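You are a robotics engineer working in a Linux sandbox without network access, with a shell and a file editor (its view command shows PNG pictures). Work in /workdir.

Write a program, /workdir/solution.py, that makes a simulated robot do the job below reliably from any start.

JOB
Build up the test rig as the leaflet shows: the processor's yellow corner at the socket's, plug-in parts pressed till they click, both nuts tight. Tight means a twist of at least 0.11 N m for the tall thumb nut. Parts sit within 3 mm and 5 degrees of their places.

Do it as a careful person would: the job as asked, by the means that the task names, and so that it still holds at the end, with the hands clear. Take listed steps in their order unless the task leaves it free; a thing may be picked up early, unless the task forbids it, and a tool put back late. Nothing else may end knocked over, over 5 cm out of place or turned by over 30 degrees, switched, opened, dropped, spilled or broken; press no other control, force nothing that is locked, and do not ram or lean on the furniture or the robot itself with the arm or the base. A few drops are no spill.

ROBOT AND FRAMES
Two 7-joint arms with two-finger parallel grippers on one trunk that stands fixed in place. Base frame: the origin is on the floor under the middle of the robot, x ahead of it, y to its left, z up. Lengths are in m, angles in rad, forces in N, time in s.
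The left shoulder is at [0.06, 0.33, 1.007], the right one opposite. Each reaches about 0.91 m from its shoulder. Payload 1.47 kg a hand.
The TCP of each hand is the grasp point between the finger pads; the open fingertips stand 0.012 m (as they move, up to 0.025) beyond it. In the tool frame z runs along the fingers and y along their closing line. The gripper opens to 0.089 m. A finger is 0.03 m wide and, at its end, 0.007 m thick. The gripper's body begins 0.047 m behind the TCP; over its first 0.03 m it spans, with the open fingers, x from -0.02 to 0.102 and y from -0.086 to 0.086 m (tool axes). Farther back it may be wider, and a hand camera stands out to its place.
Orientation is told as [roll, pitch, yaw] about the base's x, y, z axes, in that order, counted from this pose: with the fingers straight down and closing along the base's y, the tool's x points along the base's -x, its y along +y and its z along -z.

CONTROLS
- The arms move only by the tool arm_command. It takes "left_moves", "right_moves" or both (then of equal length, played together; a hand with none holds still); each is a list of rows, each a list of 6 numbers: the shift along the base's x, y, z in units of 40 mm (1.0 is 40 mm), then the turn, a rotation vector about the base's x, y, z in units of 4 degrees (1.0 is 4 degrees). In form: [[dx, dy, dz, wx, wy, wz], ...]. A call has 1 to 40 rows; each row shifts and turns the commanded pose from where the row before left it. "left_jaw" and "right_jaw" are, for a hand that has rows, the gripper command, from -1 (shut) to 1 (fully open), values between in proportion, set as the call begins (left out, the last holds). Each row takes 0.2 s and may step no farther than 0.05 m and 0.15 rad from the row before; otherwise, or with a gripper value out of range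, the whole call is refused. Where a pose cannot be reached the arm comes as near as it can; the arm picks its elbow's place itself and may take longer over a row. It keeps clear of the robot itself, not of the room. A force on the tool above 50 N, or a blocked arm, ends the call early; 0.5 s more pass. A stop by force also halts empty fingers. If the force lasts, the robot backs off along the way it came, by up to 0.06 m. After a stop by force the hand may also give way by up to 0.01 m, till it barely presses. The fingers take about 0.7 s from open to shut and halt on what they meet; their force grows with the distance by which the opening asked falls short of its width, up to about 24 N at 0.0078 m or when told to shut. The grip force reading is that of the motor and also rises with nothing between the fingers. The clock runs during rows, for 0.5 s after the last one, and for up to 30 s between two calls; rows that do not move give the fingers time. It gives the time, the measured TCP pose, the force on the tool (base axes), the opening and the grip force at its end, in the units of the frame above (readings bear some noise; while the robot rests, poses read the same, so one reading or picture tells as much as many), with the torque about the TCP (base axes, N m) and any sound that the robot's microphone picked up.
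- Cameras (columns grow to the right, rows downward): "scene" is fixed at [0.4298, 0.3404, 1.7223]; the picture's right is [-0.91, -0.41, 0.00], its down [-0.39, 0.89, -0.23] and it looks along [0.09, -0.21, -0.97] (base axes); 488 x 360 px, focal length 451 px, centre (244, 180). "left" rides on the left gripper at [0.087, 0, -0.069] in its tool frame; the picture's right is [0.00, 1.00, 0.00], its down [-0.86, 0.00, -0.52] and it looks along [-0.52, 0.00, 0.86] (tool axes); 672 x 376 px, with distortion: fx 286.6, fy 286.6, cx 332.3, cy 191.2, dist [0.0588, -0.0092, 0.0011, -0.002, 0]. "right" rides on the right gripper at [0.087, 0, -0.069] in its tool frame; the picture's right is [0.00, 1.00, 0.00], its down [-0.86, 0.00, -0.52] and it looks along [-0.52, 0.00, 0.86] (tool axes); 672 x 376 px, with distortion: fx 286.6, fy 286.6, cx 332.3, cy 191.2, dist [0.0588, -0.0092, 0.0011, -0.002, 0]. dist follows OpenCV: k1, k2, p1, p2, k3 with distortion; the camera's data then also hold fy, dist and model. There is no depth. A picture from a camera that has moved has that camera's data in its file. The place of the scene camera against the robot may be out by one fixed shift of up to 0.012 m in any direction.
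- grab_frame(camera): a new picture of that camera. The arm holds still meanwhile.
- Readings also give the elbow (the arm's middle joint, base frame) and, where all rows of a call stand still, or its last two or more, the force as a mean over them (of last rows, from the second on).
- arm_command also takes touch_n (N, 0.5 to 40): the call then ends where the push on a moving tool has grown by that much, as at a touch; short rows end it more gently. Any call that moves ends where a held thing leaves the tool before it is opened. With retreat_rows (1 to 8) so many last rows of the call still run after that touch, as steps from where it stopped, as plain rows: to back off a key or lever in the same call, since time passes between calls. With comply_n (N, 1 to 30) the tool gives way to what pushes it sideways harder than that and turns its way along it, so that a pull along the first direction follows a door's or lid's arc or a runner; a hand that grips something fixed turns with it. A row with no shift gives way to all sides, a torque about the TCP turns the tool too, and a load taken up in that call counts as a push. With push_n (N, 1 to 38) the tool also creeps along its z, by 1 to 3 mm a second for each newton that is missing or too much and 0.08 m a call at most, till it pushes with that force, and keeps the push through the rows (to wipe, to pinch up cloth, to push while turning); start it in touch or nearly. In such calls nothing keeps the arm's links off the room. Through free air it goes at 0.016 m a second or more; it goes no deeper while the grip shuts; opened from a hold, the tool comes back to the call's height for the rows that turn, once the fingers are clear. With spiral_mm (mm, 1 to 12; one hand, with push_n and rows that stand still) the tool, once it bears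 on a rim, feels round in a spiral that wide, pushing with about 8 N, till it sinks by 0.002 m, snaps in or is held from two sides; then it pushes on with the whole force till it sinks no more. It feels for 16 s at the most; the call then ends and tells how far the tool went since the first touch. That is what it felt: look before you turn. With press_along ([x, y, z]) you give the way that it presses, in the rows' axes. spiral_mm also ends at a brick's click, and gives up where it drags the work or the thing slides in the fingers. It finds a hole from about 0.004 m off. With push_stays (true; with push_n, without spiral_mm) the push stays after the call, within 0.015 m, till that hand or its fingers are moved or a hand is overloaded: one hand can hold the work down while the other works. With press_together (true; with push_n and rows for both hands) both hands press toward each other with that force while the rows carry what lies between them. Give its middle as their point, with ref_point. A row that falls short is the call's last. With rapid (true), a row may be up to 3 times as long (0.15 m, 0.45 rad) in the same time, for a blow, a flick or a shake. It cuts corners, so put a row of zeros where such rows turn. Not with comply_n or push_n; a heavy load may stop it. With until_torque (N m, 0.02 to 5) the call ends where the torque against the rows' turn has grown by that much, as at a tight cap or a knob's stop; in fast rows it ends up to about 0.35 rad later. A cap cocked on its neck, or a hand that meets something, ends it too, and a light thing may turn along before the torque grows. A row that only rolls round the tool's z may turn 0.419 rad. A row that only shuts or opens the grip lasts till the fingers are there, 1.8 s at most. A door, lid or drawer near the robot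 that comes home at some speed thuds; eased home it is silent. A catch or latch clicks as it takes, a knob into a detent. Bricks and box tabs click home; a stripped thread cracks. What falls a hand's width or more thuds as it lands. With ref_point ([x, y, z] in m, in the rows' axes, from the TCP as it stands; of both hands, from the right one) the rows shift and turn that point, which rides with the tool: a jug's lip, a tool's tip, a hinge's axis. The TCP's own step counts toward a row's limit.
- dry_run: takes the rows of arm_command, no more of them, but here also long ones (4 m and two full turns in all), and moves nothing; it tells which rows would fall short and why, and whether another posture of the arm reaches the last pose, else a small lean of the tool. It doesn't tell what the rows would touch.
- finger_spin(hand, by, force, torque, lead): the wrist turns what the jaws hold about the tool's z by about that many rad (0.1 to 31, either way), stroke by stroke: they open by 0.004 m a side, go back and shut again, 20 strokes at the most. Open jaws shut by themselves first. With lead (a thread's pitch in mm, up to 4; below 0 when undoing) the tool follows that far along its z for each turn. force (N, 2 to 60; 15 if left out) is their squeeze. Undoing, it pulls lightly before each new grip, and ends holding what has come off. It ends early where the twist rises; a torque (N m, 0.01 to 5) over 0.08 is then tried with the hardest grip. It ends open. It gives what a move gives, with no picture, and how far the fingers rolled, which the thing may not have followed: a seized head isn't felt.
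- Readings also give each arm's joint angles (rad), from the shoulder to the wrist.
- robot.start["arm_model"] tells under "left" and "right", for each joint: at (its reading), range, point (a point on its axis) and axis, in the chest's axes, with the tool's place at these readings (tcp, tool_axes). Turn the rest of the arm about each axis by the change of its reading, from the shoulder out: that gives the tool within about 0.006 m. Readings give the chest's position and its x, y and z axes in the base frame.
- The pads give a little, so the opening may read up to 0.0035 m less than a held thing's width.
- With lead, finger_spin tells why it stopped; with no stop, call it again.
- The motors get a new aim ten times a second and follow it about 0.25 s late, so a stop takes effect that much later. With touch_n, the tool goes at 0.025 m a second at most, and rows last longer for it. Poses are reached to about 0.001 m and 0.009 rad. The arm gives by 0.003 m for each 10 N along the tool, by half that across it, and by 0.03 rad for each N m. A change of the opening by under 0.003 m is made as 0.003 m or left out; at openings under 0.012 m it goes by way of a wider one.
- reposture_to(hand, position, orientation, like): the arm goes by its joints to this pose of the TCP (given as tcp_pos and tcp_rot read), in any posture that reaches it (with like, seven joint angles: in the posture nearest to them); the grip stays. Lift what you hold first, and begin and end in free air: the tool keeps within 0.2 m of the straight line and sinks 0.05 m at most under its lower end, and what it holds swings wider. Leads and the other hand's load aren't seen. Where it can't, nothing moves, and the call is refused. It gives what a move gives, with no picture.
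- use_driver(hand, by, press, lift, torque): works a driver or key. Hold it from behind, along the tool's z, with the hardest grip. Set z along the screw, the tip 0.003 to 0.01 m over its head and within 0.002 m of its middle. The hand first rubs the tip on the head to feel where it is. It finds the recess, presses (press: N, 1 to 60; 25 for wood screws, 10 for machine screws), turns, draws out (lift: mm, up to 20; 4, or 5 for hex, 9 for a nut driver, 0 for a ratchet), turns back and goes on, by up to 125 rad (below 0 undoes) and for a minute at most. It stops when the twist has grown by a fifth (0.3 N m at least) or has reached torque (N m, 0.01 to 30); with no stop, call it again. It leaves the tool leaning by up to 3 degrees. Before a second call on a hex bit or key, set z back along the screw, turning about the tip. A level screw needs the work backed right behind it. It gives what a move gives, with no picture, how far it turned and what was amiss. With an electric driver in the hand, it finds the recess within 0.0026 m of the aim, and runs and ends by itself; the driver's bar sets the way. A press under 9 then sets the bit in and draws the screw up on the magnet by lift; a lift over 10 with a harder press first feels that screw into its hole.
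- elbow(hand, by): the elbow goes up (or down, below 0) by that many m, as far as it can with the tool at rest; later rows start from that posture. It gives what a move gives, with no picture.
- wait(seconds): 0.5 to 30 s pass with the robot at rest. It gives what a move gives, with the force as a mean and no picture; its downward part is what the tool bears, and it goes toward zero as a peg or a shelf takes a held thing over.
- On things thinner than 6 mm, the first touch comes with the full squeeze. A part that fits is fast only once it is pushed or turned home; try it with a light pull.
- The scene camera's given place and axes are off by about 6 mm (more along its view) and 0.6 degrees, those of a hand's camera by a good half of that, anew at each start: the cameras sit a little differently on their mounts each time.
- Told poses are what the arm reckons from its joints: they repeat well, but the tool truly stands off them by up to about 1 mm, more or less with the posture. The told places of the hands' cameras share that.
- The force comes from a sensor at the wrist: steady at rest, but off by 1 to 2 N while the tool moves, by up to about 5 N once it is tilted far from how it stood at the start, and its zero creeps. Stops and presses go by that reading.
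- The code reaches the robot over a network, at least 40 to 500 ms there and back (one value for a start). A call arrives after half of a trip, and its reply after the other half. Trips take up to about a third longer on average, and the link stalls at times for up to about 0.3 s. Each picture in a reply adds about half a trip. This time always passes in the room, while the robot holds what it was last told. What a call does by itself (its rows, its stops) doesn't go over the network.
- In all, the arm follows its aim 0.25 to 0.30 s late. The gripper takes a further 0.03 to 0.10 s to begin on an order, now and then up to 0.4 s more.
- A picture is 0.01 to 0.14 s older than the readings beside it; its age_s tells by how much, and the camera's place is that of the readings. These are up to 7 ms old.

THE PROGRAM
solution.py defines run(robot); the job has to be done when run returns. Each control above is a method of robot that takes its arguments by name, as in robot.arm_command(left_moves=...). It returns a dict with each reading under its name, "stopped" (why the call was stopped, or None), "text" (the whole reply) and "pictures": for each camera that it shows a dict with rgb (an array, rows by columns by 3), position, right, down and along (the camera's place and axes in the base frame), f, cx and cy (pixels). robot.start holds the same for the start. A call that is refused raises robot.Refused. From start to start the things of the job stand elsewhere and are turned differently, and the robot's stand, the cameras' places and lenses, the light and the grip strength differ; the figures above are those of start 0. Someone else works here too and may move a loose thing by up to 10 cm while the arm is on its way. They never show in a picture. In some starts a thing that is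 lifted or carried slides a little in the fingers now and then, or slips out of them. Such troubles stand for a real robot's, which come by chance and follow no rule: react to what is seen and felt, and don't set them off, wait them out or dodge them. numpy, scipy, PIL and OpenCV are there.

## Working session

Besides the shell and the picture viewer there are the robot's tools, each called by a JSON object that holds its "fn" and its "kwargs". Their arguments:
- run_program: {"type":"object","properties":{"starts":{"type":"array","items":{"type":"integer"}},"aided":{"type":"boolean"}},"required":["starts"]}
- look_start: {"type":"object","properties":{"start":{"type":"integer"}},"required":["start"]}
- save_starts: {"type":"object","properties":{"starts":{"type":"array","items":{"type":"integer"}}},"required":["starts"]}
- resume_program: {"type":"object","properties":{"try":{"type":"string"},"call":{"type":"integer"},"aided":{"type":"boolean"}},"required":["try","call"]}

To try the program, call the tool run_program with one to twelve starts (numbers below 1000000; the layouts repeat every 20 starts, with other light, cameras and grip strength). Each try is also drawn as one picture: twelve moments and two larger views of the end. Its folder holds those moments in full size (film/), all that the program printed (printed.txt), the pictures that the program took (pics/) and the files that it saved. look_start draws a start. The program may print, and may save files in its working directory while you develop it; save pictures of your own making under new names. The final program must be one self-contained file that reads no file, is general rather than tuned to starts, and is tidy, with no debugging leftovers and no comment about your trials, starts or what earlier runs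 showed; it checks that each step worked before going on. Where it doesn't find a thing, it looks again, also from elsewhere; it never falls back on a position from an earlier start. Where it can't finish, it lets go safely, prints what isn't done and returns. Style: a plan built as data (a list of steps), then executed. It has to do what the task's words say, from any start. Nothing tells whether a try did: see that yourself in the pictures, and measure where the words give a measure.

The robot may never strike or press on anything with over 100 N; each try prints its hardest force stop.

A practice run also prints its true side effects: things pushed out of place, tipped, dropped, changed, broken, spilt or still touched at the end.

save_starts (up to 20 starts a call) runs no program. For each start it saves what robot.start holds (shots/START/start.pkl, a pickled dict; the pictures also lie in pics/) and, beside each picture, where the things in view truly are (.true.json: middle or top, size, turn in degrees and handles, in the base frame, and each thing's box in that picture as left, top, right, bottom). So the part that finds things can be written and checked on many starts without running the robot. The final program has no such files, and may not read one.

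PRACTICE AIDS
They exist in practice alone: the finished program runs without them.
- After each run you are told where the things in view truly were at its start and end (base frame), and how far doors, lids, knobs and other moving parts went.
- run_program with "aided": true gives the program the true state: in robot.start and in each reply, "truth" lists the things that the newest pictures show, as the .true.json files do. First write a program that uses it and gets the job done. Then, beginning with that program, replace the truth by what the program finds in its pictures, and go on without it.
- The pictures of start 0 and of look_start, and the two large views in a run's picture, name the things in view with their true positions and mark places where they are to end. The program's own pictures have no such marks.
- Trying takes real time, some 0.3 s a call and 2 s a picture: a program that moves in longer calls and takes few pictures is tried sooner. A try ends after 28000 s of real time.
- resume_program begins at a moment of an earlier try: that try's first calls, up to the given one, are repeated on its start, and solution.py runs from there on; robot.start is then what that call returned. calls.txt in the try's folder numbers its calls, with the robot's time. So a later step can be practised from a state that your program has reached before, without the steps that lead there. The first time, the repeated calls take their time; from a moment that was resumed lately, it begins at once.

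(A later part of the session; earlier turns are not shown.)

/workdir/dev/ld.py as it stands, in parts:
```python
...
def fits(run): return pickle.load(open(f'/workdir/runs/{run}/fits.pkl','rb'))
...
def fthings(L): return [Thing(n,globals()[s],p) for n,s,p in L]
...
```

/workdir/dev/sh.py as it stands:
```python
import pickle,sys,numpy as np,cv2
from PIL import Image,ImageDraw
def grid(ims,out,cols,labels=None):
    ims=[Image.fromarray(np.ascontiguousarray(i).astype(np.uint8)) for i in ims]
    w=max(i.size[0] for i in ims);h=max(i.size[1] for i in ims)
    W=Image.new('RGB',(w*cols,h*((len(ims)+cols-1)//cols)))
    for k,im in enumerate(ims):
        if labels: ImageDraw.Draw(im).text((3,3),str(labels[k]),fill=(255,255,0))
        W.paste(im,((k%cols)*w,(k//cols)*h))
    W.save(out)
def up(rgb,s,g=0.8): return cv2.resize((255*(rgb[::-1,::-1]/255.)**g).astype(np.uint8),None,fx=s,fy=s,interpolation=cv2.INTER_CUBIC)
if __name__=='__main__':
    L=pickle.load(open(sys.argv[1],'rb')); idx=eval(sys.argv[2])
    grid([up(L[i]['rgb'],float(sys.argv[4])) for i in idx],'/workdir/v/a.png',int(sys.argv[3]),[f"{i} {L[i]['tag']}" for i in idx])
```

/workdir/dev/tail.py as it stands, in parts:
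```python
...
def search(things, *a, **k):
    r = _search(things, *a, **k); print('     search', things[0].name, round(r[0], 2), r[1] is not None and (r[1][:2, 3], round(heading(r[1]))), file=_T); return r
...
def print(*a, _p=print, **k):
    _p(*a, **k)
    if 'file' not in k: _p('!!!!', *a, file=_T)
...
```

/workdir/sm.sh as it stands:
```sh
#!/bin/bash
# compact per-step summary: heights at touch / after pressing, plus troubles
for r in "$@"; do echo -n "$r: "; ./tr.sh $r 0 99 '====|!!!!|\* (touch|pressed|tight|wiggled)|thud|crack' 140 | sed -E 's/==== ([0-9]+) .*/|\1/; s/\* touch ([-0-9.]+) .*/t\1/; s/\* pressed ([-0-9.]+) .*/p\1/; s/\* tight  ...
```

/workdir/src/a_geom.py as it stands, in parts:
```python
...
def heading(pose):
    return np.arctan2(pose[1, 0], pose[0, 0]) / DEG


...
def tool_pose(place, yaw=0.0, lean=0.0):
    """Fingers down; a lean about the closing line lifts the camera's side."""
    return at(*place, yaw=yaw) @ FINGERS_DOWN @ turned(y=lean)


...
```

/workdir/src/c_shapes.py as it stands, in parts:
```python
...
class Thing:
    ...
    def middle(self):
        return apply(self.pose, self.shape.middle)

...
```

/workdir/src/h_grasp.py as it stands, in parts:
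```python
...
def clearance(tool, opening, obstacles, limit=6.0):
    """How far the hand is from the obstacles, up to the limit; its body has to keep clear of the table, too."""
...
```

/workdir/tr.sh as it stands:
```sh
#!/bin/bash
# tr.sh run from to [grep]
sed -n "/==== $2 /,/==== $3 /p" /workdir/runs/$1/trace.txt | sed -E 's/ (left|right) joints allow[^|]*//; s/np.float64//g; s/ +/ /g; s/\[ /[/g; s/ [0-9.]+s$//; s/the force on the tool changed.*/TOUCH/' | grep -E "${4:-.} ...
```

View /workdir/v/o.png

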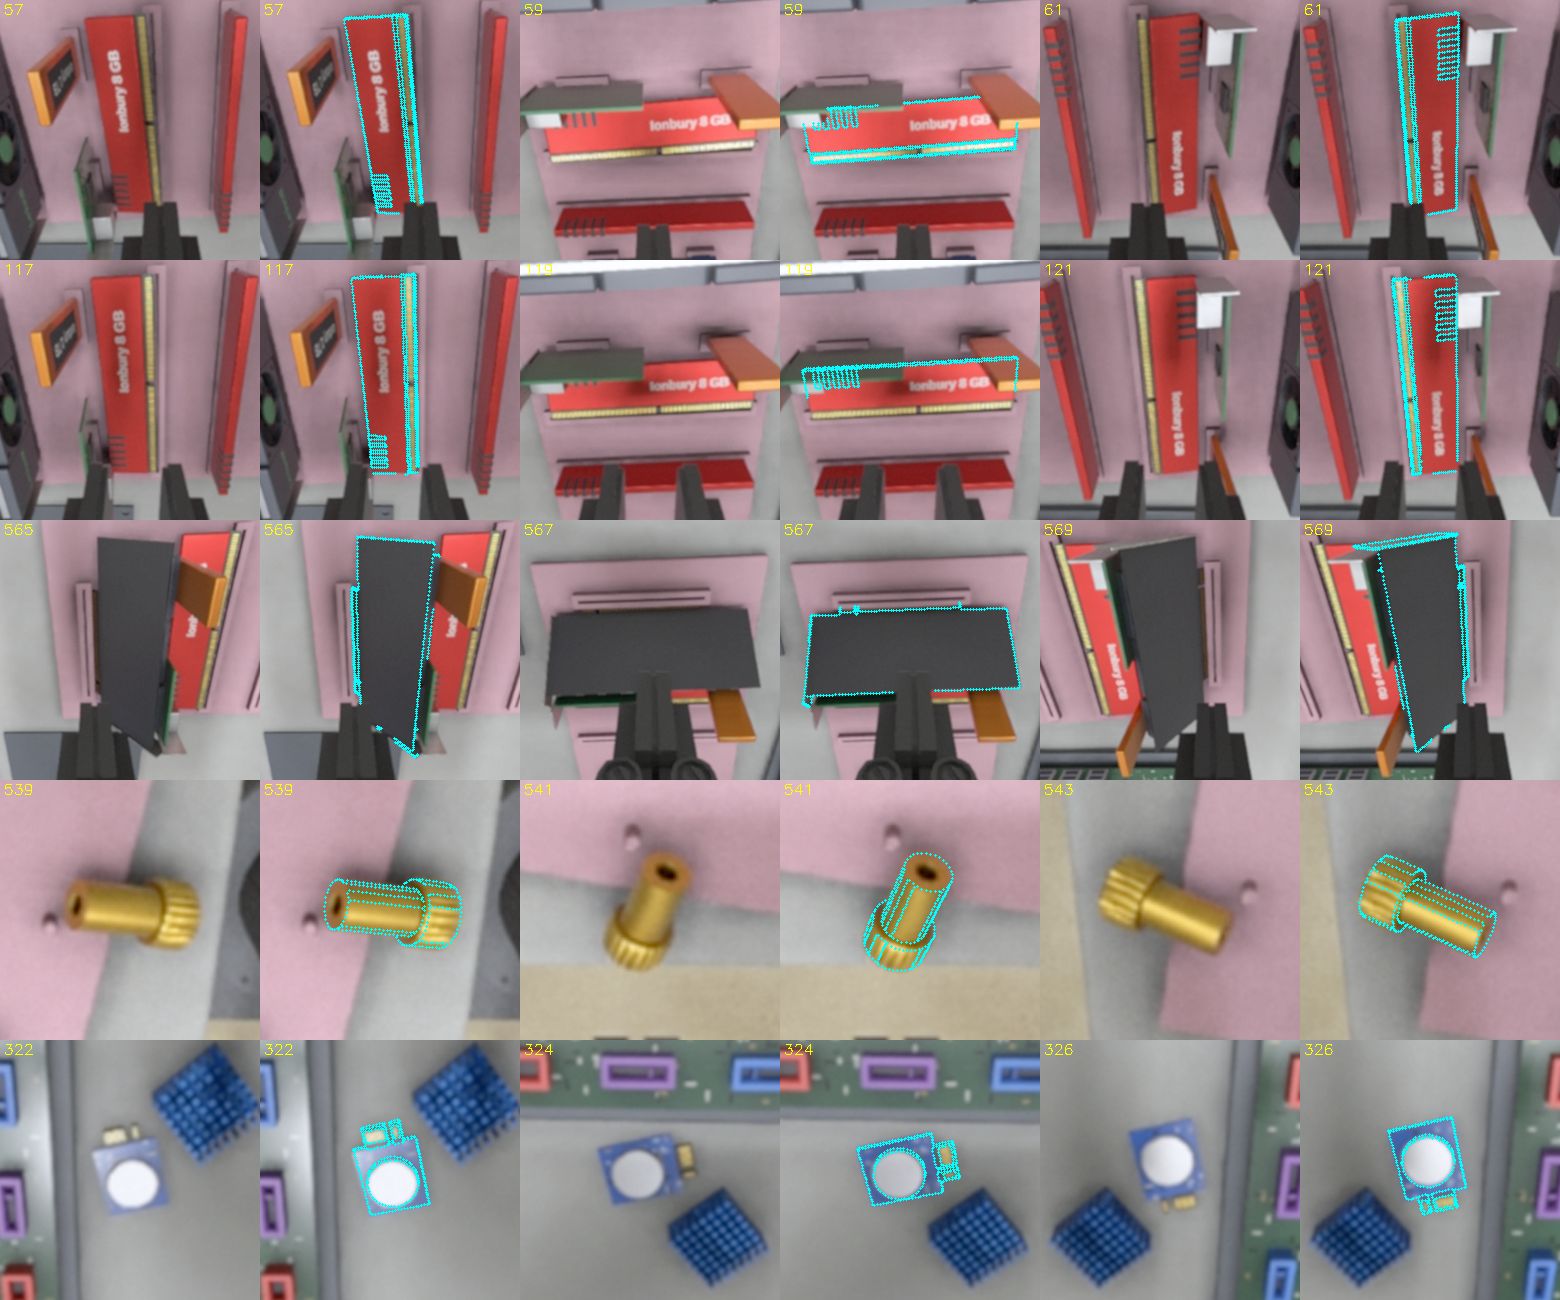

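```bash
cd /workdir/dev; cat > x4.py <<'E'
exec(open('/workdir/dev/ld.py').read())
run='013_start9';F=fits(run)
for k in (30,37,44,49):
    f=F[k];T=fthings(f['things'])[0];O=fthings(f['others'])
    H=[o for o in O if o.name=='holder'][0]
    print(k,[ (o.name[:6],o.middle.round()) for o in O if o.name in('holder','flash drive','network card','graphics card','second memory module')],heading(H.pose))
tool=tool_pose((485.5,339.9,780),90);print(clearance(tool,44,O),[(o.name,round(clearance(tool,44,[o]),1)) for o in O])
E
python x4.py; cd ..; ./tr.sh 013_start9 7 8 'fit#|search|^(7[4-9]|8[0-9]|9[0-9]) ' 170 | sed -n '8,60p'
```

```text
30 [('holder', array([450., 287., 746.])), ('second', array([430., 286., 764.])), ('graphi', array([565., 293., 781.])), ('networ', array([512., 323., 776.])), ('flash ', array([520., 244., 787.]))] 2.811772617482008
37 [('holder', array([463., 288., 746.])), ('second', array([483., 289., 764.])), ('graphi', array([347., 282., 781.])), ('networ', array([401., 251., 776.])), ('flash ', array([392., 331., 787.]))] -177.08438337091488
44 [('holder', array([463., 288., 746.])), ('second', array([483., 289., 764.])), ('graphi', array([347., 282., 781.])), ('networ', array([401., 251., 776.])), ('flash ', array([392., 331., 787.]))] -177.08438337091488
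49 [('holder', array([463., 288., 746.])), ('second', array([483., 289., 764.])), ('graphi', array([347., 282., 781.])), ('networ', array([401., 251., 776.])), ('flash ', array([392., 331., 787.]))] -177.08438337091488
4.937915534851186 [('rig', 6.0), ('tray', 6.0), ('holder', 6.0), ('long heat sink', 6.0), ('square heat sink', 6.0), ('processor', 6.0), ('cooler', 6.0), ('first thumb nut', 6.0), ('second thumb nut', 6.0), ('fan', 6.0), ('second memory module', 6.0), ('clock module', 6.0), ('code display', 6.0), ('start module', 6.0), ('beeper', 6.0), ('graphics card', 6.0), ('network card', 6.0), ('flash drive', np.float64(4.9))]
 fit#32 follow first memory module q0.95 n701 [0.06 0.11 0.02 0. -0. -0.02]
 fit#33 follow first memory module q0.88 n3974 [-0.02 -0.21 0.06 0. -0. 0.01]
 fit#34 follow first memory module q0.77 n671 [0.44 -0.13 -0.14 0. -0. -0.35]
 fit#35 follow first memory module q0.87 n4633 [-0.42 0.09 0.14 0. -0. 0.29]
 fit#36 follow first memory module q0.76 n664 [0.16 -0.12 -0.24 0. 0. -0.33]
74 175s arm_ l [475.7 285.4 875.7] F [0.4 -0.1 0.1] w 18.2 
75 178s repo l [350.6 189.3 1035.1] F [0.4 0.2 0.2] w 18.2 
76 pic left ([0.43, 0.286, 0.765], -177.0, 0) ([0.489, 0.289, 0.753], 3.0, 96)
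77 180s repo l [489.6 205.6 1036. ] F [0.4 -0.1 -0.2] w 18.2 
78 pic left ([0.43, 0.286, 0.765], -177.0, 0) ([0.489, 0.289, 0.753], 3.0, 96)
79 183s repo l [329.7 479.8 1000.1] F [0.4 -0.3 0.4] w 18.2 
80 185s repo r [348.3 -41.6 1035.2] F [0.2 -0.3 0. ] w 30.0 
81 pic right ([0.43, 0.286, 0.765], -177.0, 0) ([0.489, 0.289, 0.753], 3.0, 96)
82 188s repo r [490.8 -69.4 1035.6] F [0.3 0. 0. ] w 30.0 
83 pic right ([0.43, 0.286, 0.765], -177.0, 0) ([0.489, 0.289, 0.753], 3.0, 96)
 search rig 0.52 (array([417.66, 70.63]), 0)
 search tray 0.73 (array([282.77, -123.21]), 0)
 search holder 0.15 (array([462.57, 287.88]), -180)
 search long heat sink 0.78 (array([365.36, -70.3 ]), 0)
 search square heat sink 0.43 (array([258.59, 46.16]), -1)
 search cooler 0.61 (array([392.8 , -153.37]), 0)
 search fan 0.95 (array([545.31, -99.73]), -90)
84 217s repo r [329.2 -480. 1000.2] F [0.2 -0.3 0.1] w 30.0 
85 221s repo l [489.2 287.8 875.2] F [0.7 0.1 0.4] w 18.2 
86 pic left ([0.43, 0.286, 0.765], -177.0, 0) ([0.489, 0.289, 0.753], 3.0, 96)
87 224s repo l [489.2 288. 875.1] F [0.4 0.1 0.4] w 18.2 
88 pic left ([0.43, 0.286, 0.765], -177.0, 0) ([0.489, 0.289, 0.753], 3.0, 96)
89 227s repo l [489.2 288.1 875.1] F [0.6 0. 0.3] w 18.2 
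90 pic left ([0.43, 0.286, 0.765], -177.0, 0) ([0.489, 0.289, 0.753], 3.0, 96)
91 234s repo l [467.6 211. 875.3] F [0.6 0.2 0.2] w 18.2 
92 pic left ([0.43, 0.286, 0.765], -177.0, 0) ([0.489, 0.289, 0.753], 3.0, 96)
93 260s repo l [485.6 340.1 875.1] F [0.7 -0.2 0.4] w 18.2 
94 262s arm_ l {'left_jaw': -0.0} [485.6 339.9 875. ] F [0.7 0. 0.5] w 43.9 
95 pic left ([0.43, 0.286, 0.765], -177.0, 0) ([0.489, 0.289, 0.753], 3.0, 96)
 fit#38 follow first memory module q0.85 n2669 [-0.08 0.09 0.01 -0. 0. 0.09]
 fit#39 follow first memory module q0.95 n634 [-0.23 0.48 0.18 -0. -0. 0.19]
96 264s arm_ l [485.5 339.9 800.1] F [-0.5 0.8 4.4] w 46.5 
97 pic left ([0.428, 0.285, 0.765], -177.0, 0) ([0.487, 0.288, 0.753], 3.0, 96)
 fit#40 follow first memory module q0.76 n3181 [0.22 -0.46 -0.17 -0. 0. -0.18]
 fit#41 follow first memory module q0.84 n604 [-2.86 -0.13 0.25 -0. -0. -0.17]
98 267s arm_ l [484. 340.4 791.8] F [-1.5 1.6 10.3] w 47.9 
99 269s arm_ l [481.9 339.7 784.8] F [0.6 2.9 5.6] w 48.8 
 fit#42 follow first memory module q0.68 n3739 [2.85 0.16 -0.3 -0. 0. 0.17]
 fit#43 follow first memory module q0.81 n557 [-3.1 -0.09 0.13 -0. -0. -0.27]
 search rig 0.52 (array([417.42, 70.49]), 0)
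 search tray 0.72 (array([282.44, -123.45]), 0)
 search holder 0.16 (array([460.81, 286.89]), 0)
 search long heat sink 0.77 (array([364.79, -70.8 ]), 0)
 search square heat sink 0.43 (array([258.4 , 45.86]), -1)
 search cooler 0.61 (array([392.62, -153.82]), 0)
 search fan 0.95 (array([544.9 , -100.13]), 0)
 fit#45 follow first memory module q0.84 n2999 [0.05 -0.05 -0.11 -0. -0. -0.05]
 fit#46 follow first memory module q0.91 n685 [0.21 -0.55 0.19 0. -0. -0.26]
```

```bash
cd /workdir; for n in rig holder tray 'long heat sink' 'square heat sink' cooler fan; do echo -n "$n: "; grep -h "search $n " runs/0{08,09,10,11,12,13}*/trace.txt | sed "s/.*search $n //" | awk '{print $1}' | sort -n | awk '{a[NR]=$1}END{print NR, a[1],a[2],a[3],a[int(NR*.1)],a[int(NR*.25)],a[int(NR*.5)],a[NR]}'; done; grep -h "search holder" runs/01{0,2,3}*/trace.txt | sed -E 's/.*holder ([0-9.]+).*\), (-?[0-9]+)\)/\1\/\2/' | tr '\n' ' '; grep -c "is not where it was" runs/0{08,09,10}*/trace.txt | grep -v ':0'
```

```text
rig: 172 0.0 0.0 0.0 0.0 0.0 0.0 0.74
holder: 174 0.09 0.09 0.09 0.1 0.1 0.13 0.82
tray: 63 0.45 0.46 0.56 0.65 0.7 0.73 0.82
long heat sink: 44 0.53 0.53 0.54 0.54 0.59 0.72 0.86
square heat sink: 43 0.38 0.38 0.39 0.4 0.41 0.48 0.66
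cooler: 72 0.0 0.0 0.0 0.0 0.31 0.61 0.74
fan: 64 0.68 0.82 0.86 0.9 0.93 0.95 0.96
0.75/0 0.7/7 0.79/-4 0.78/-7 0.67/-2 0.72/-3 0.71/1 0.76/-1 0.73/4 0.78/1 0.78/-1 0.76/3 0.75/1 0.7/-4 0.72/0 0.77/-1 0.7/6 0.69/0 0.77/0 0.76/0 0.77/0 0.75/0 0.76/0 0.75/0 0.76/0 0.75/0 0.76/2 0.56/0 0.56/0 0.76/0 0.76/-3 0.76/0 0.78/0 0.77/0 0.79/0 0.78/0 0.78/0 0.81/0 0.78/0 0.8/0 0.78/0 0.81/0 0.78/0 0.77/0 0.78/3 0.15/-180 0.16/0 0.13/-1 0.59/180 0.54/0 0.38/-2 0.39/-180 0.41/-180 runs/008_start0/trace.txt:1
runs/008_start11/trace.txt:1
runs/008_start2/trace.txt:15
runs/008_start5/trace.txt:1
runs/010_start13/trace.txt:1
```

```bash
cd /workdir; grep -c "search holder" runs/0{08,09,10,11,12,13}*/trace.txt | grep -v ':1$' ; grep -n "search holder\|====" runs/013_start9/trace.txt runs/013_start11/trace.txt | cut -c1-120;  grep -m8 "search" runs/013_start9/trace.txt
```

```text
runs/008_start2/trace.txt:16
runs/008_start5/trace.txt:95
runs/012_start5/trace.txt:2
runs/013_start10/trace.txt:9
runs/013_start11/trace.txt:4
runs/013_start8/trace.txt:14
runs/013_start9/trace.txt:9
runs/013_start9/trace.txt:72:     search holder 0.78 (array([449.69, 287.56]), 3)
runs/013_start9/trace.txt:77:==== 7 first memory module (call 40)
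runs/013_start9/trace.txt:142:     search holder 0.15 (array([462.57, 287.88]), -180)
runs/013_start9/trace.txt:190:     search holder 0.16 (array([460.81, 286.89]), 0)
runs/013_start9/trace.txt:312:==== 8 second memory module (call 187)
runs/013_start9/trace.txt:323:     search holder 0.13 (array([433.43, 295.11]), -1)
runs/013_start9/trace.txt:333:     search holder 0.59 (array([421.38, 293.63]), 180)
runs/013_start9/trace.txt:416:     search holder 0.54 (array([420.98, 294.19]), 0)
runs/013_start9/trace.txt:482:==== 9 clock module (call 297)
runs/013_start9/trace.txt:538:==== 10 code display (call 329)
runs/013_start9/trace.txt:614:==== 11 start module (call 377)
runs/013_start9/trace.txt:734:==== 12 beeper (call 450)
runs/013_start9/trace.txt:881:==== 13 graphics card (call 548)
runs/013_start9/trace.txt:918:==== 14 network card (call 572)
runs/013_start9/trace.txt:1002:     search holder 0.38 (array([423.05, 277.64]), -2)
runs/013_start9/trace.txt:1088:==== 15 flash drive (call 679)
runs/013_start9/trace.txt:1172:     search holder 0.39 (array([427.27, 278.36]), -180)
runs/013_start9/trace.txt:1314:     search holder 0.41 (array([426.63, 277.86]), -180)
runs/013_start11/trace.txt:69:     search holder 0.76 (array([379.01, 183.1 ]), 2)
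runs/013_start11/trace.txt:74:==== 7 first memory module (call 38)
runs/013_start11/trace.txt:155:==== 8 second memory module (call 90)
runs/013_start11/trace.txt:241:==== 9 clock module (call 144)
runs/013_start11/trace.txt:317:==== 10 code display (call 191)
runs/013_start11/trace.txt:397:==== 11 start module (call 243)
runs/013_start11/trace.txt:517:==== 12 beeper (call 316)
runs/013_start11/trace.txt:637:==== 13 graphics card (call 390)
runs/013_start11/trace.txt:703:     search holder 0.56 (array([387.55, 183.8 ]), 0)
runs/013_start11/trace.txt:815:     search holder 0.56 (array([386.75, 186.96]), 0)
runs/013_start11/trace.txt:833:==== 14 network card (call 516)
runs/013_start11/trace.txt:951:==== 15 flash drive (call 588)
runs/013_start11/trace.txt:1049:     search holder 0.76 (array([391.88, 187.67]), 0)
     search rig 0.0 False
     search rig 0.43 (array([419.5 ,  67.53]), -1)
     search tray 0.73 (array([ 282.46, -123.11]), 0)
     search holder 0.78 (array([449.69, 287.56]), 3)
     search long heat sink 0.75 (array([364.7 , -69.54]), -73)
     search square heat sink 0.41 (array([258.41,  46.5 ]), -149)
     search cooler 0.55 (array([ 393.23, -153.29]), -3)
     search fan 0.95 (array([545.39, -99.49]), -119)
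```

```bash
cd /workdir; ./tr.sh 013_start10 11 12 '.' 330 | grep -v 'fit#\|search\|repo' | grep -A9 'touch 6\|touch 7' | cut -c1-330 | sed -E 's/stopped in row//' | head -70; for r in runs/0{08,09,10}*; do ./sm.sh $(basename $r) 2>/dev/null | grep -o '|11 [^|]*'; done | tr '\n' ' '
```

```text
 * touch 6.69 [-0.7 0.5 -0.1]
771 1998s arm_ l {'push_n': 8, 'spiral_mm': 3} [442.3 3.6 793.8] F [-0.4 0.3 -0.1] w 13.9 the left tool went since the first touch: [-0.0101, 0.0017, -0.0074] |  8 (left hand): it sank and bears again, or is held from two sides; the commanded pose is now the measured one
 * spiral -1.81
772 2000s arm_ l {'push_n': 20} [442.3 3.3 793.6] F [-5.3 4.8 22.8] w 13.9 
773 2004s arm_ l {'push_n': 5} [442.4 4.3 793.6] F [-1.4 1.6 6.4] w 13.9 
 * wiggled
774 2007s arm_ l {'push_n': 22} [442.3 4.2 793.2] F [-6.8 5.7 25.3] w 13.9 
775 2011s arm_ l {'push_n': 5} [442.4 4.8 793.2] F [-1.4 1.7 5.6] w 13.9 
 * wiggled
776 2013s arm_ l {'push_n': 24} [442.1 5.1 792.7] F [-6.3 6.5 27.4] w 13.9 
--
 * touch 6.71 [-0.5 -0.1 0.1]
830 2133s arm_ l {'push_n': 8, 'spiral_mm': 3} [451.2 1.3 802.9] F [0.5 -1.2 0.6] w 13.9 the left tool went since the first touch: [-0.0011, 0.0002, 0.0014] |  8 (left hand): it sank and bears again, or is held from two sides; the commanded pose is now the measured one
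 * spiral 7.91
831 2136s arm_ l {'push_n': 20} [451.4 2.1 801.2] F [-2.4 3.7 22.3] w 13.9 
832 2140s arm_ l {'push_n': 5} [451.6 2. 801.2] F [-0.5 0.7 6.4] w 13.9 
 * wiggled
833 2142s arm_ l {'push_n': 22} [451.6 2.3 801.1] F [-2.6 2.3 23.7] w 13.9 
834 2147s arm_ l {'push_n': 5} [451.8 2.1 801.1] F [0.7 -1. 5. ] w 13.9 
 * wiggled
835 2149s arm_ l {'push_n': 24} [451.8 2.2 801. ] F [-3.9 3.7 26.9] w 13.9 
--
 * touch 7.06 [0.8 -0.5 -0.2]
866 2218s arm_ l {'push_n': 8, 'spiral_mm': 3} [441.5 1.7 795.5] F [0.1 -0.2 -0.3] w 13.9 the left tool went since the first touch: [-0.0122, -0.0011, -0.0079] |  8 (left hand): it sank and bears again, or is held from two sides; the commanded pose is now the measured one
 * spiral -1.44
867 2220s arm_ l {'push_n': 20} [440.9 1.7 795.1] F [-4.8 2.2 21.9] w 13.9 
868 2225s arm_ l {'push_n': 5} [441.6 2.7 794.9] F [-0.6 1.6 4.9] w 13.9 
 * wiggled
869 2227s arm_ l {'push_n': 22} [441.3 2.9 794.7] F [-4.4 3.5 23.5] w 13.9 
870 2232s arm_ l {'push_n': 5} [441.1 3.5 795. ] F [-0.8 2.1 6.3] w 13.9 
 * wiggled
871 2234s arm_ l {'push_n': 24} [440.6 3.4 794.1] F [-6.3 5.6 27.2] w 14.4 
--
 * touch 6.89 [-0.1 0. -0.4]
925 2353s arm_ l {'push_n': 8, 'spiral_mm': 3} [451.3 2.9 797.5] F [-0.1 0. 0. ] w 13.9 the left tool went since the first touch: [-0.0008, 0.0005, -0.0021] |  8 (left hand): it sank and bears again, or is held from two sides; the commanded pose is now the measured one
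 * spiral 2.69
926 2355s arm_ l {'push_n': 20} [451.3 2.7 793.9] F [-2.8 1.5 21.8] w 13.9 heard: snap
927 2357s arm_ l {'push_n': 1.5} [451.5 2.6 794.1] F [2.6 -2.2 -0.3] w 13.9 
 * pressed -0.71
928 2358s arm_ l {'left_jaw': -0.51} [449.6 4. 793. ] F [0.1 0.1 -0.4] w 22.1 
929 2359s arm_ l [449.9 3.7 838.5] F [0.1 0.1 -0.7] w 22.1 
930 pic left ([0.452, 0.002, 0.772], -89.0, 5)
==== 12 beeper (call 930)
|11 !!!! start module: the rig cannot be found !!!! start module: the rig cannot be found !!!! start module: the rig cannot be found !!!! start module: the rig cannot be found !!!! start module: the rig cannot be found heard: thud, thud, thud, thud !!!! start module: stopped (left hand): the held thing left the tool !!!! start module: the rig cannot be found !!!! start module: the rig cannot be found !!!! not done: start module  |11 !!!! start module: the fingers did not close on the start module as planned !!!! start module: the fingers did not close on the start module as planned !!!! start module: the fingers did not close on the start module as planned !!!! start module: the fingers did not close on the start module as planned !!!! start module: the fingers did not close on the start module as planned !!!! start module: the fingers did not close on the start module as planned !!!! start module: the fingers did not close on the start module as planned !!!! start module: the fingers did not close on the start module as planned !!!! not done: start module  |11 !!!! start module: there is no way to take the start module !!!! start module: there is no way to take the start module !!!! start module: there is no way to take the start module !!!! start module: there is no way to take the start module !!!! start module: there is no way to take the start module !!!! start module: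 there is no way to take the start module !!!! start module: there is no way to take the start module !!!! start module: there is no way to take the start module !!!! not done: start module  |11 !!!! start module: the holder cannot be found !!!! start module: the holder cannot be found !!!! start module: the holder cannot be found !!!! start module: the holder cannot be found !!!! start module: the holder cannot be found !!!! start module: the holder cannot be found !!!! start module: the holder cannot be found !!!! start module: the holder cannot be found !!!! not done: start module  |11 t7.0 p-0.8  |11 t7.9 p-0.1  |11 t7.8 p-0.2  |11 t7.5 p-0.6  |11 t7.7 p-0.0  |11 t7.4 p0.6  |11 t7.8 p0.0  |11 t6.1 p-0.1  |11 t7.9 p0.0  |11 t5.7 p-0.9  |11 t7.5 p-0.3  
```

```bash
cd /workdir; cat > dev/spir.py <<'E'
import re,glob,sys,collections,numpy as np
np.set_printoptions(suppress=True,precision=1,linewidth=200)
D=collections.defaultdict(list);N=collections.Counter()
for f in sorted(g for p in sys.argv[1:] for g in glob.glob(f'/workdir/runs/{p}*/trace.txt')):
    k=None;prev=None;t=None
    for l in open(f):
        m=re.match(r'==== (\d+)',l)
        if m:k=int(m[1])
        m=re.search(r'\* touch ([-\d.]+)',l)
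        if m: t=float(m[1]);N[k]+=1
        m=re.match(r'\d+ \d+s arm_ (.) (\{.*?\})? *\[(.*?)\]',l)
        if m:
            p=np.array(m[3].split(),float)
            if 'spiral_mm' in l: D[k].append((f.split('/')[-2].replace('_start',':'),m[1],t,p-prev,'snap' in l))
            if 'snap' in l and D[k] and len(D[k][-1])==5: D[k][-1]+=(p-start,)
            if 'spiral_mm' not in l and 'push_n' not in l: start=p
            prev=p
for k in sorted(N):
    print(k,N[k],'spirals',len(D[k]),' '.join(f"{d[1]}{d[2]:.0f}({d[3][0]:.1f},{d[3][1]:.1f},{d[3][2]:.0f})" for d in D[k]))
E
python dev/spir.py 009 010 012 013
```

```text
0 17 spirals 3 l1(-1.3,0.8,0) r1(-0.8,-0.6,0) r2(-0.9,-0.7,0)
1 16 spirals 3 l3(-1.0,0.5,0) r2(-2.0,-1.5,-2) r4(-1.3,-1.4,0)
2 14 spirals 0 
3 15 spirals 0 
4 14 spirals 1 l8(-1.9,0.9,-4)
5 14 spirals 2 r8(-1.5,-0.9,-4) r8(-0.8,-0.2,-4)
6 14 spirals 6 r3(-0.4,-1.1,-1) r3(0.1,0.8,-2) l3(-1.4,-0.5,-2) r4(-0.1,1.1,-2) r2(0.0,0.5,-1) r4(-0.2,-1.3,-3)
7 14 spirals 1 l4(-2.8,1.6,-4)
8 13 spirals 0 
9 13 spirals 13 l7(-0.7,0.7,-3) l8(-0.3,0.5,-8) l7(-0.2,0.0,-8) l6(-0.8,0.7,-3) l6(-0.6,0.2,-7) l7(-0.3,0.1,-7) l7(-0.2,-0.1,-7) l7(-0.5,0.2,-8) l8(-0.1,-0.2,-8) r7(-0.8,-0.6,-4) l6(-0.3,0.5,-6) l7(0.1,0.5,-8) l7(-0.1,0.1,-8)
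10 14 spirals 1 l5(-2.0,1.2,-4)
11 18 spirals 18 l7(-0.6,0.4,-8) l8(-0.6,0.1,-8) l8(-1.0,0.8,-4) l8(-0.6,0.5,-8) l8(-0.3,0.8,-8) l7(-0.4,0.3,-7) l8(-1.3,-0.6,-8) l6(-0.5,0.2,-6) l8(-0.2,-0.5,-8) l6(-1.1,0.5,-3) l8(-0.4,0.3,-8) l7(-10.3,1.6,-8) l7(-1.2,0.4,1) l7(-12.4,-0.8,-8) l7(-1.0,0.8,-4) r8(-0.6,-0.5,-8) l7(-0.1,0.5,-5) r7(-0.8,-0.7,-8)
12 16 spirals 1 l7(-2.0,0.8,-2)
13 11 spirals 3 l6(-0.5,0.2,-6) l5(0.0,-0.3,-5) l7(-0.7,-0.1,-7)
14 13 spirals 1 l10(0.2,-0.3,-1)
15 9 spirals 0 
```

```bash
cd /workdir; for k in 9 10 11 12; do echo "== $k"; for r in runs/01[023]*; do ./tr.sh $(basename $r) $k $((k+1)) '\* touch|snap|push_n.: 1.5|is_seated (clock|code|start|beep)|touch_n.: 2.5' 120 | tail -5 | sed -E "s/^[0-9]+ [0-9]+s arm_ //; s/\{'(touch|push)_n': //; s/\}//; s/ w [0-9.]+.*//; s/ fit#[0-9]+ is_seated [a-z ]+ q/q/; s/\* touch ([-0-9.]+).*/t\1/" | tr '\n' ' ' | grep . | cut -c1-260 ; done | head -9; done
```

```text
== 9
l 2.5 [462. -72.5 802.3] F [0.1 -0.7 0.3]  t6.31 l 8, 'spiral_mm': 3 [461.4 -72.3 795.4] F [0.7 -1.6 -2. ] l 1.5 [461.4 -72.3 795.4] F [-1. -0.8 2.7] 
l 2.5 [466.2 -22.4 802.7] F [1.4 0.2 -0.1]  t6.83 l 8, 'spiral_mm': 3 [465.9 -22.3 795.7] F [2.7 -1.1 -3. ] l 1.5 [465.9 -22.3 795.7] F [0.5 0.1 2.4] 
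l 2.5 [518.8 31.1 803.6] F [-0.2 0. 0.8]  t7.21 l 8, 'spiral_mm': 3 [518.6 31. 796.7] F [0.3 -0.5 0.6] l 1.5 [518.6 31. 796.7] F [-1.2 0.8 2.9] 
l 2.5 [535.1 -19.4 804.8] F [-0.5 -0.2 -0.6]  t7.35 l 8, 'spiral_mm': 3 [534.6 -19.2 797.3] F [1.1 -1.2 -2.2] l 1.5 [534.5 -19.2 797.3] F [0.5 -0.2 1.7] 
l 2.5 [396.6 35.1 803.5] F [0.3 0. 0.6]  t7.81 l 8, 'spiral_mm': 3 [396.5 34.9 795.8] F [0.7 -1. -0.6] l 1.5 [396.5 34.9 795.8] F [-0.9 0.3 3.3] 
r 2.5 [503.3 -119.4 803.5] F [1.3 0.1 0.2]  t7.2 r 20 [502.4 -120.1 795.4] F [-2.3 -0.6 21.7] r 1.5 [502.7 -120.1 795.6] F [3.6 2. 0. ] 
l 2.5 [319.2 34.7 802.4] F [0.9 -0.4 1.3]  t5.97 l 8, 'spiral_mm': 3 [318.9 35.2 796.3] F [1.8 -1.5 -2. ] l 1.5 [318.9 35.2 796.2] F [0.6 -1.1 0.8] 
l 2.5 [499.3 37.5 806.2] F [0.7 -0.3 0.4]  t6.92 l 8, 'spiral_mm': 3 [499.4 38. 798.4] F [2. -0.2 -1.4] l 1.5 [499.3 38. 798.4] F [2.2 -1.2 2. ] q0.70 n229 [0.28 -0.13 -0.03 -0.58 -0.69 -0.17] 
l 2.5 [280.1 -59.1 803.7] F [-0.2 -0.1 0.4]  t7.26 l 8, 'spiral_mm': 3 [280. -59. 795.8] F [0.2 -0.5 -1.9] l 1.5 [280. -59. 795.8] F [-1. 1.1 3.1] q0.68 n182 [0.18 0.02 -0.02 1.52 -0.12 -0.31] 
== 10
l 2.5 [464.2 -33.3 798.3] F [0.3 -0.6 0.5]  t1.13 l 20 [463.9 -33. 797. ] F [-3.3 4. 22.1] l 1.5 [464. -33.1 797. ] F [-0.9 1.2 3.2] 
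l 2.5 [465.7 17.3 797.7] F [1.1 0.6 0.1]  t0.5 l 20 [465.4 17.8 796.7] F [-2.9 4.8 23. ] l 1.5 [465.5 17.7 796.7] F [3.7 0.7 1.1] 
l 2.5 [517.4 69.7 797.9] F [-0.8 0.3 0.8]  t0.84 l 20 [517. 69.9 796.7] F [-6.2 2.9 23.4] l 1.5 [517.1 69.8 796.8] F [-1.2 0.4 2.7] 
l 2.5 [536. 19.4 799.9] F [-0.1 0.1 -0.2]  t0.92 l 20 [535.2 20.2 798.8] F [-4. 4.1 22.7] l 1.5 [535.4 20.2 798.8] F [0.2 0. 1.9] 
l 2.5 [397.4 73.7 801.8] F [-1.4 -0.3 1.9]  t4.55 l 20 [395.3 74.8 796.6] F [-3.2 3.8 24. ] l 1.5 [395.7 74.7 796.7] F [3. -1.6 0. ] 
l 2.5 [502.6 -81.9 802.7] F [0.1 -1.3 -0.3]  t3.68 l 20 [502.1 -81.5 798.3] F [-1.7 1.7 21.8] l 1.5 [502.2 -81.6 798.3] F [3.2 -2.4 0.6] 
l 2.5 [319.6 73.7 798. ] F [0.8 -0.2 0.7]  t-0.05 l 20 [318.9 73.9 797. ] F [-1.7 3.1 21.7] l 1.5 [319. 73.8 797. ] F [1. 0.2 0.6] 
r 2.5 [449.2 -31. 812.3] F [-1.2 -0.2 0. ]  t1.9 r 20 [448.5 -30.9 807.9] F [-3.8 0.8 21.9] r 1.5 [448.7 -30.8 807.9] F [2.1 2.5 0. ] q0.68 n110 [-0.35 0.36 0.11 -0.9 1.04 0.02] 
r 2.5 [281.8 -19.8 798.8] F [0.3 -0.4 0.9]  t0.86 r 20 [282.1 -20. 797.6] F [-1.9 -4.3 22.9] r 1.5 [282.1 -19.8 797.6] F [2.2 1.6 -0.2] q0.79 n168 [-0.13 0.27 0.56 -2.35 0.41 -0.14] 
== 11
l 2.5 [468.5 1.1 802. ] F [-0.1 -0.5 0. ]  t7.72 l 8, 'spiral_mm': 3 [468.2 1.9 794.2] F [1.5 -1.7 -2.3] l 1.5 [468.2 1.9 794.2] F [0.6 -2.8 1.8] 
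l 2.5 [467.8 52.2 801.6] F [0.9 0.2 0. ]  t7.42 l 8, 'spiral_mm': 3 [467.4 52.5 794.8] F [1.8 -0.6 0. ] l 1.5 [467.4 52.5 794.8] F [0.7 0.5 2.4] 
l 2.5 [518.9 105.4 802.9] F [-0.5 0.6 0.2]  t7.85 l 8, 'spiral_mm': 3 [517.6 104.8 795.1] F [0.9 -1.6 -1.7] l 1.5 [517.5 104.8 795.1] F [1.6 -1.5 1.9] 
l 2.5 [538.4 55. 802.1] F [-0.4 0. 0. ]  t6.18 l 8, 'spiral_mm': 3 [537.9 55.2 795.9] F [0.1 -0.6 -1.1] l 1.5 [537.9 55.3 795.8] F [-0.4 0.2 2.2] 
l 2.5 [399.3 109.3 802.2] F [-1. -1.1 1. ]  t7.98 l 8, 'spiral_mm': 3 [399.1 108.8 794.3] F [-0.1 -1.8 -2.2] l 1.5 [399.1 108.8 794.3] F [1. -1.3 2. ] 
l 2.5 [504.2 -46.4 801.2] F [-0.2 -3.6 0.5]  t5.72 l 20 [502.6 -45.8 794.3] F [-1.1 -0.2 21.9] l 1.5 [502.8 -45.9 794.5] F [3.5 -3.8 -0.2] 
l 2.5 [321.9 108.2 801.9] F [0.4 -0.2 1.3]  t7.56 l 8, 'spiral_mm': 3 [321.5 108.5 794. ] F [0.8 -0.5 0.8] l 1.5 [321.5 108.5 794. ] F [0.9 0. 1.3] 
l 2.5 [452.3 2.1 801.7] F [-0.1 0. -0.4]  t6.89 l 20 [451.3 2.7 793.9] F [-2.8 1.5 21.8] l 1.5 [451.5 2.6 794.1] F [2.6 -2.2 -0.3] q0.92 n131 [-0.49 -0.15 0.32 -2.71 -0.87 -0.61] 
r 2.5 [286.3 15. 804.4] F [0.2 -0.2 0.8]  t8.4 r 8, 'spiral_mm': 3 [285.7 14.5 796.6] F [1.1 1.4 0.4] r 1.5 [285.7 14.5 796.6] F [2. 0.3 1.9] q1.00 n134 [-0.34 0.12 -0.22 -2.01 -0.61 -0.59] 
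== 12
l 2.5 [470.7 36.6 795.3] F [-0.2 -0.5 0.8]  t0.58 l 20 [470.4 36.3 793.2] F [-3.6 1.7 22.1] l 1.5 [470.5 36.1 793.3] F [0.4 -3.1 2.4] 
l 2.5 [467.5 85.1 799.6] F [1.3 0.4 0. ]  t4.45 l 20 [467.7 85.8 793.9] F [-0.7 2.9 20.9] l 1.5 [467.8 85.6 794. ] F [4. 0.3 -0.8] 
l 2.5 [517.1 139. 795.7] F [-0.5 0.3 1.2]  t0.28 l 20 [516.6 139.1 794.4] F [-2.8 1. 21.5] l 1.5 [516.7 139. 794.5] F [1.8 -1.5 0.1] 
l 2.5 [539.2 89.2 797. ] F [-0.1 -0.1 -0.4]  t0.36 l 20 [538.7 89.4 795.1] F [-4. 2.5 22.1] l 1.5 [538.8 89.3 795.1] F [-0.2 -0.1 1.8] 
l 2.5 [399.9 143.5 795.7] F [-0.2 -0.7 1. ]  t1.43 l 20 [399.6 143.5 794.1] F [-4.7 2.2 21.2] l 1.5 [399.6 143.4 794.2] F [-0.6 -0.9 0.6] 
l 2.5 [503.8 -11.7 796.2] F [0.4 -1.2 -0.1]  t0.87 l 20 [503.3 -11.6 794.6] F [-3.6 2.3 22.4] l 1.5 [503.5 -11.6 794.7] F [1.3 -3.1 1.5] 
l 2.5 [322.3 143. 795.7] F [0.6 0. 0.7]  t0.23 l 20 [322.4 143.4 794.2] F [-2.6 3.5 21.1] l 1.5 [322.4 143.3 794.3] F [0.5 -0.1 1. ] 
l 2.5 [504.2 -1.9 796. ] F [0. -0.3 0.2]  t-0.1 l 1.5 [503.2 -0.5 792.5] F [-0.4 -0.3 -0.3] 
r 2.5 [455.2 35.2 807.1] F [0.3 -0.4 1.2]  t3.38 r 20 [454.7 34.9 801.8] F [0.5 -2.7 21.8] r 1.5 [454.9 35.1 801.9] F [3. 1.2 1.4] q0.92 n78 [0. -0.63 0.4 -1.78 0.49 -0.29] 
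```

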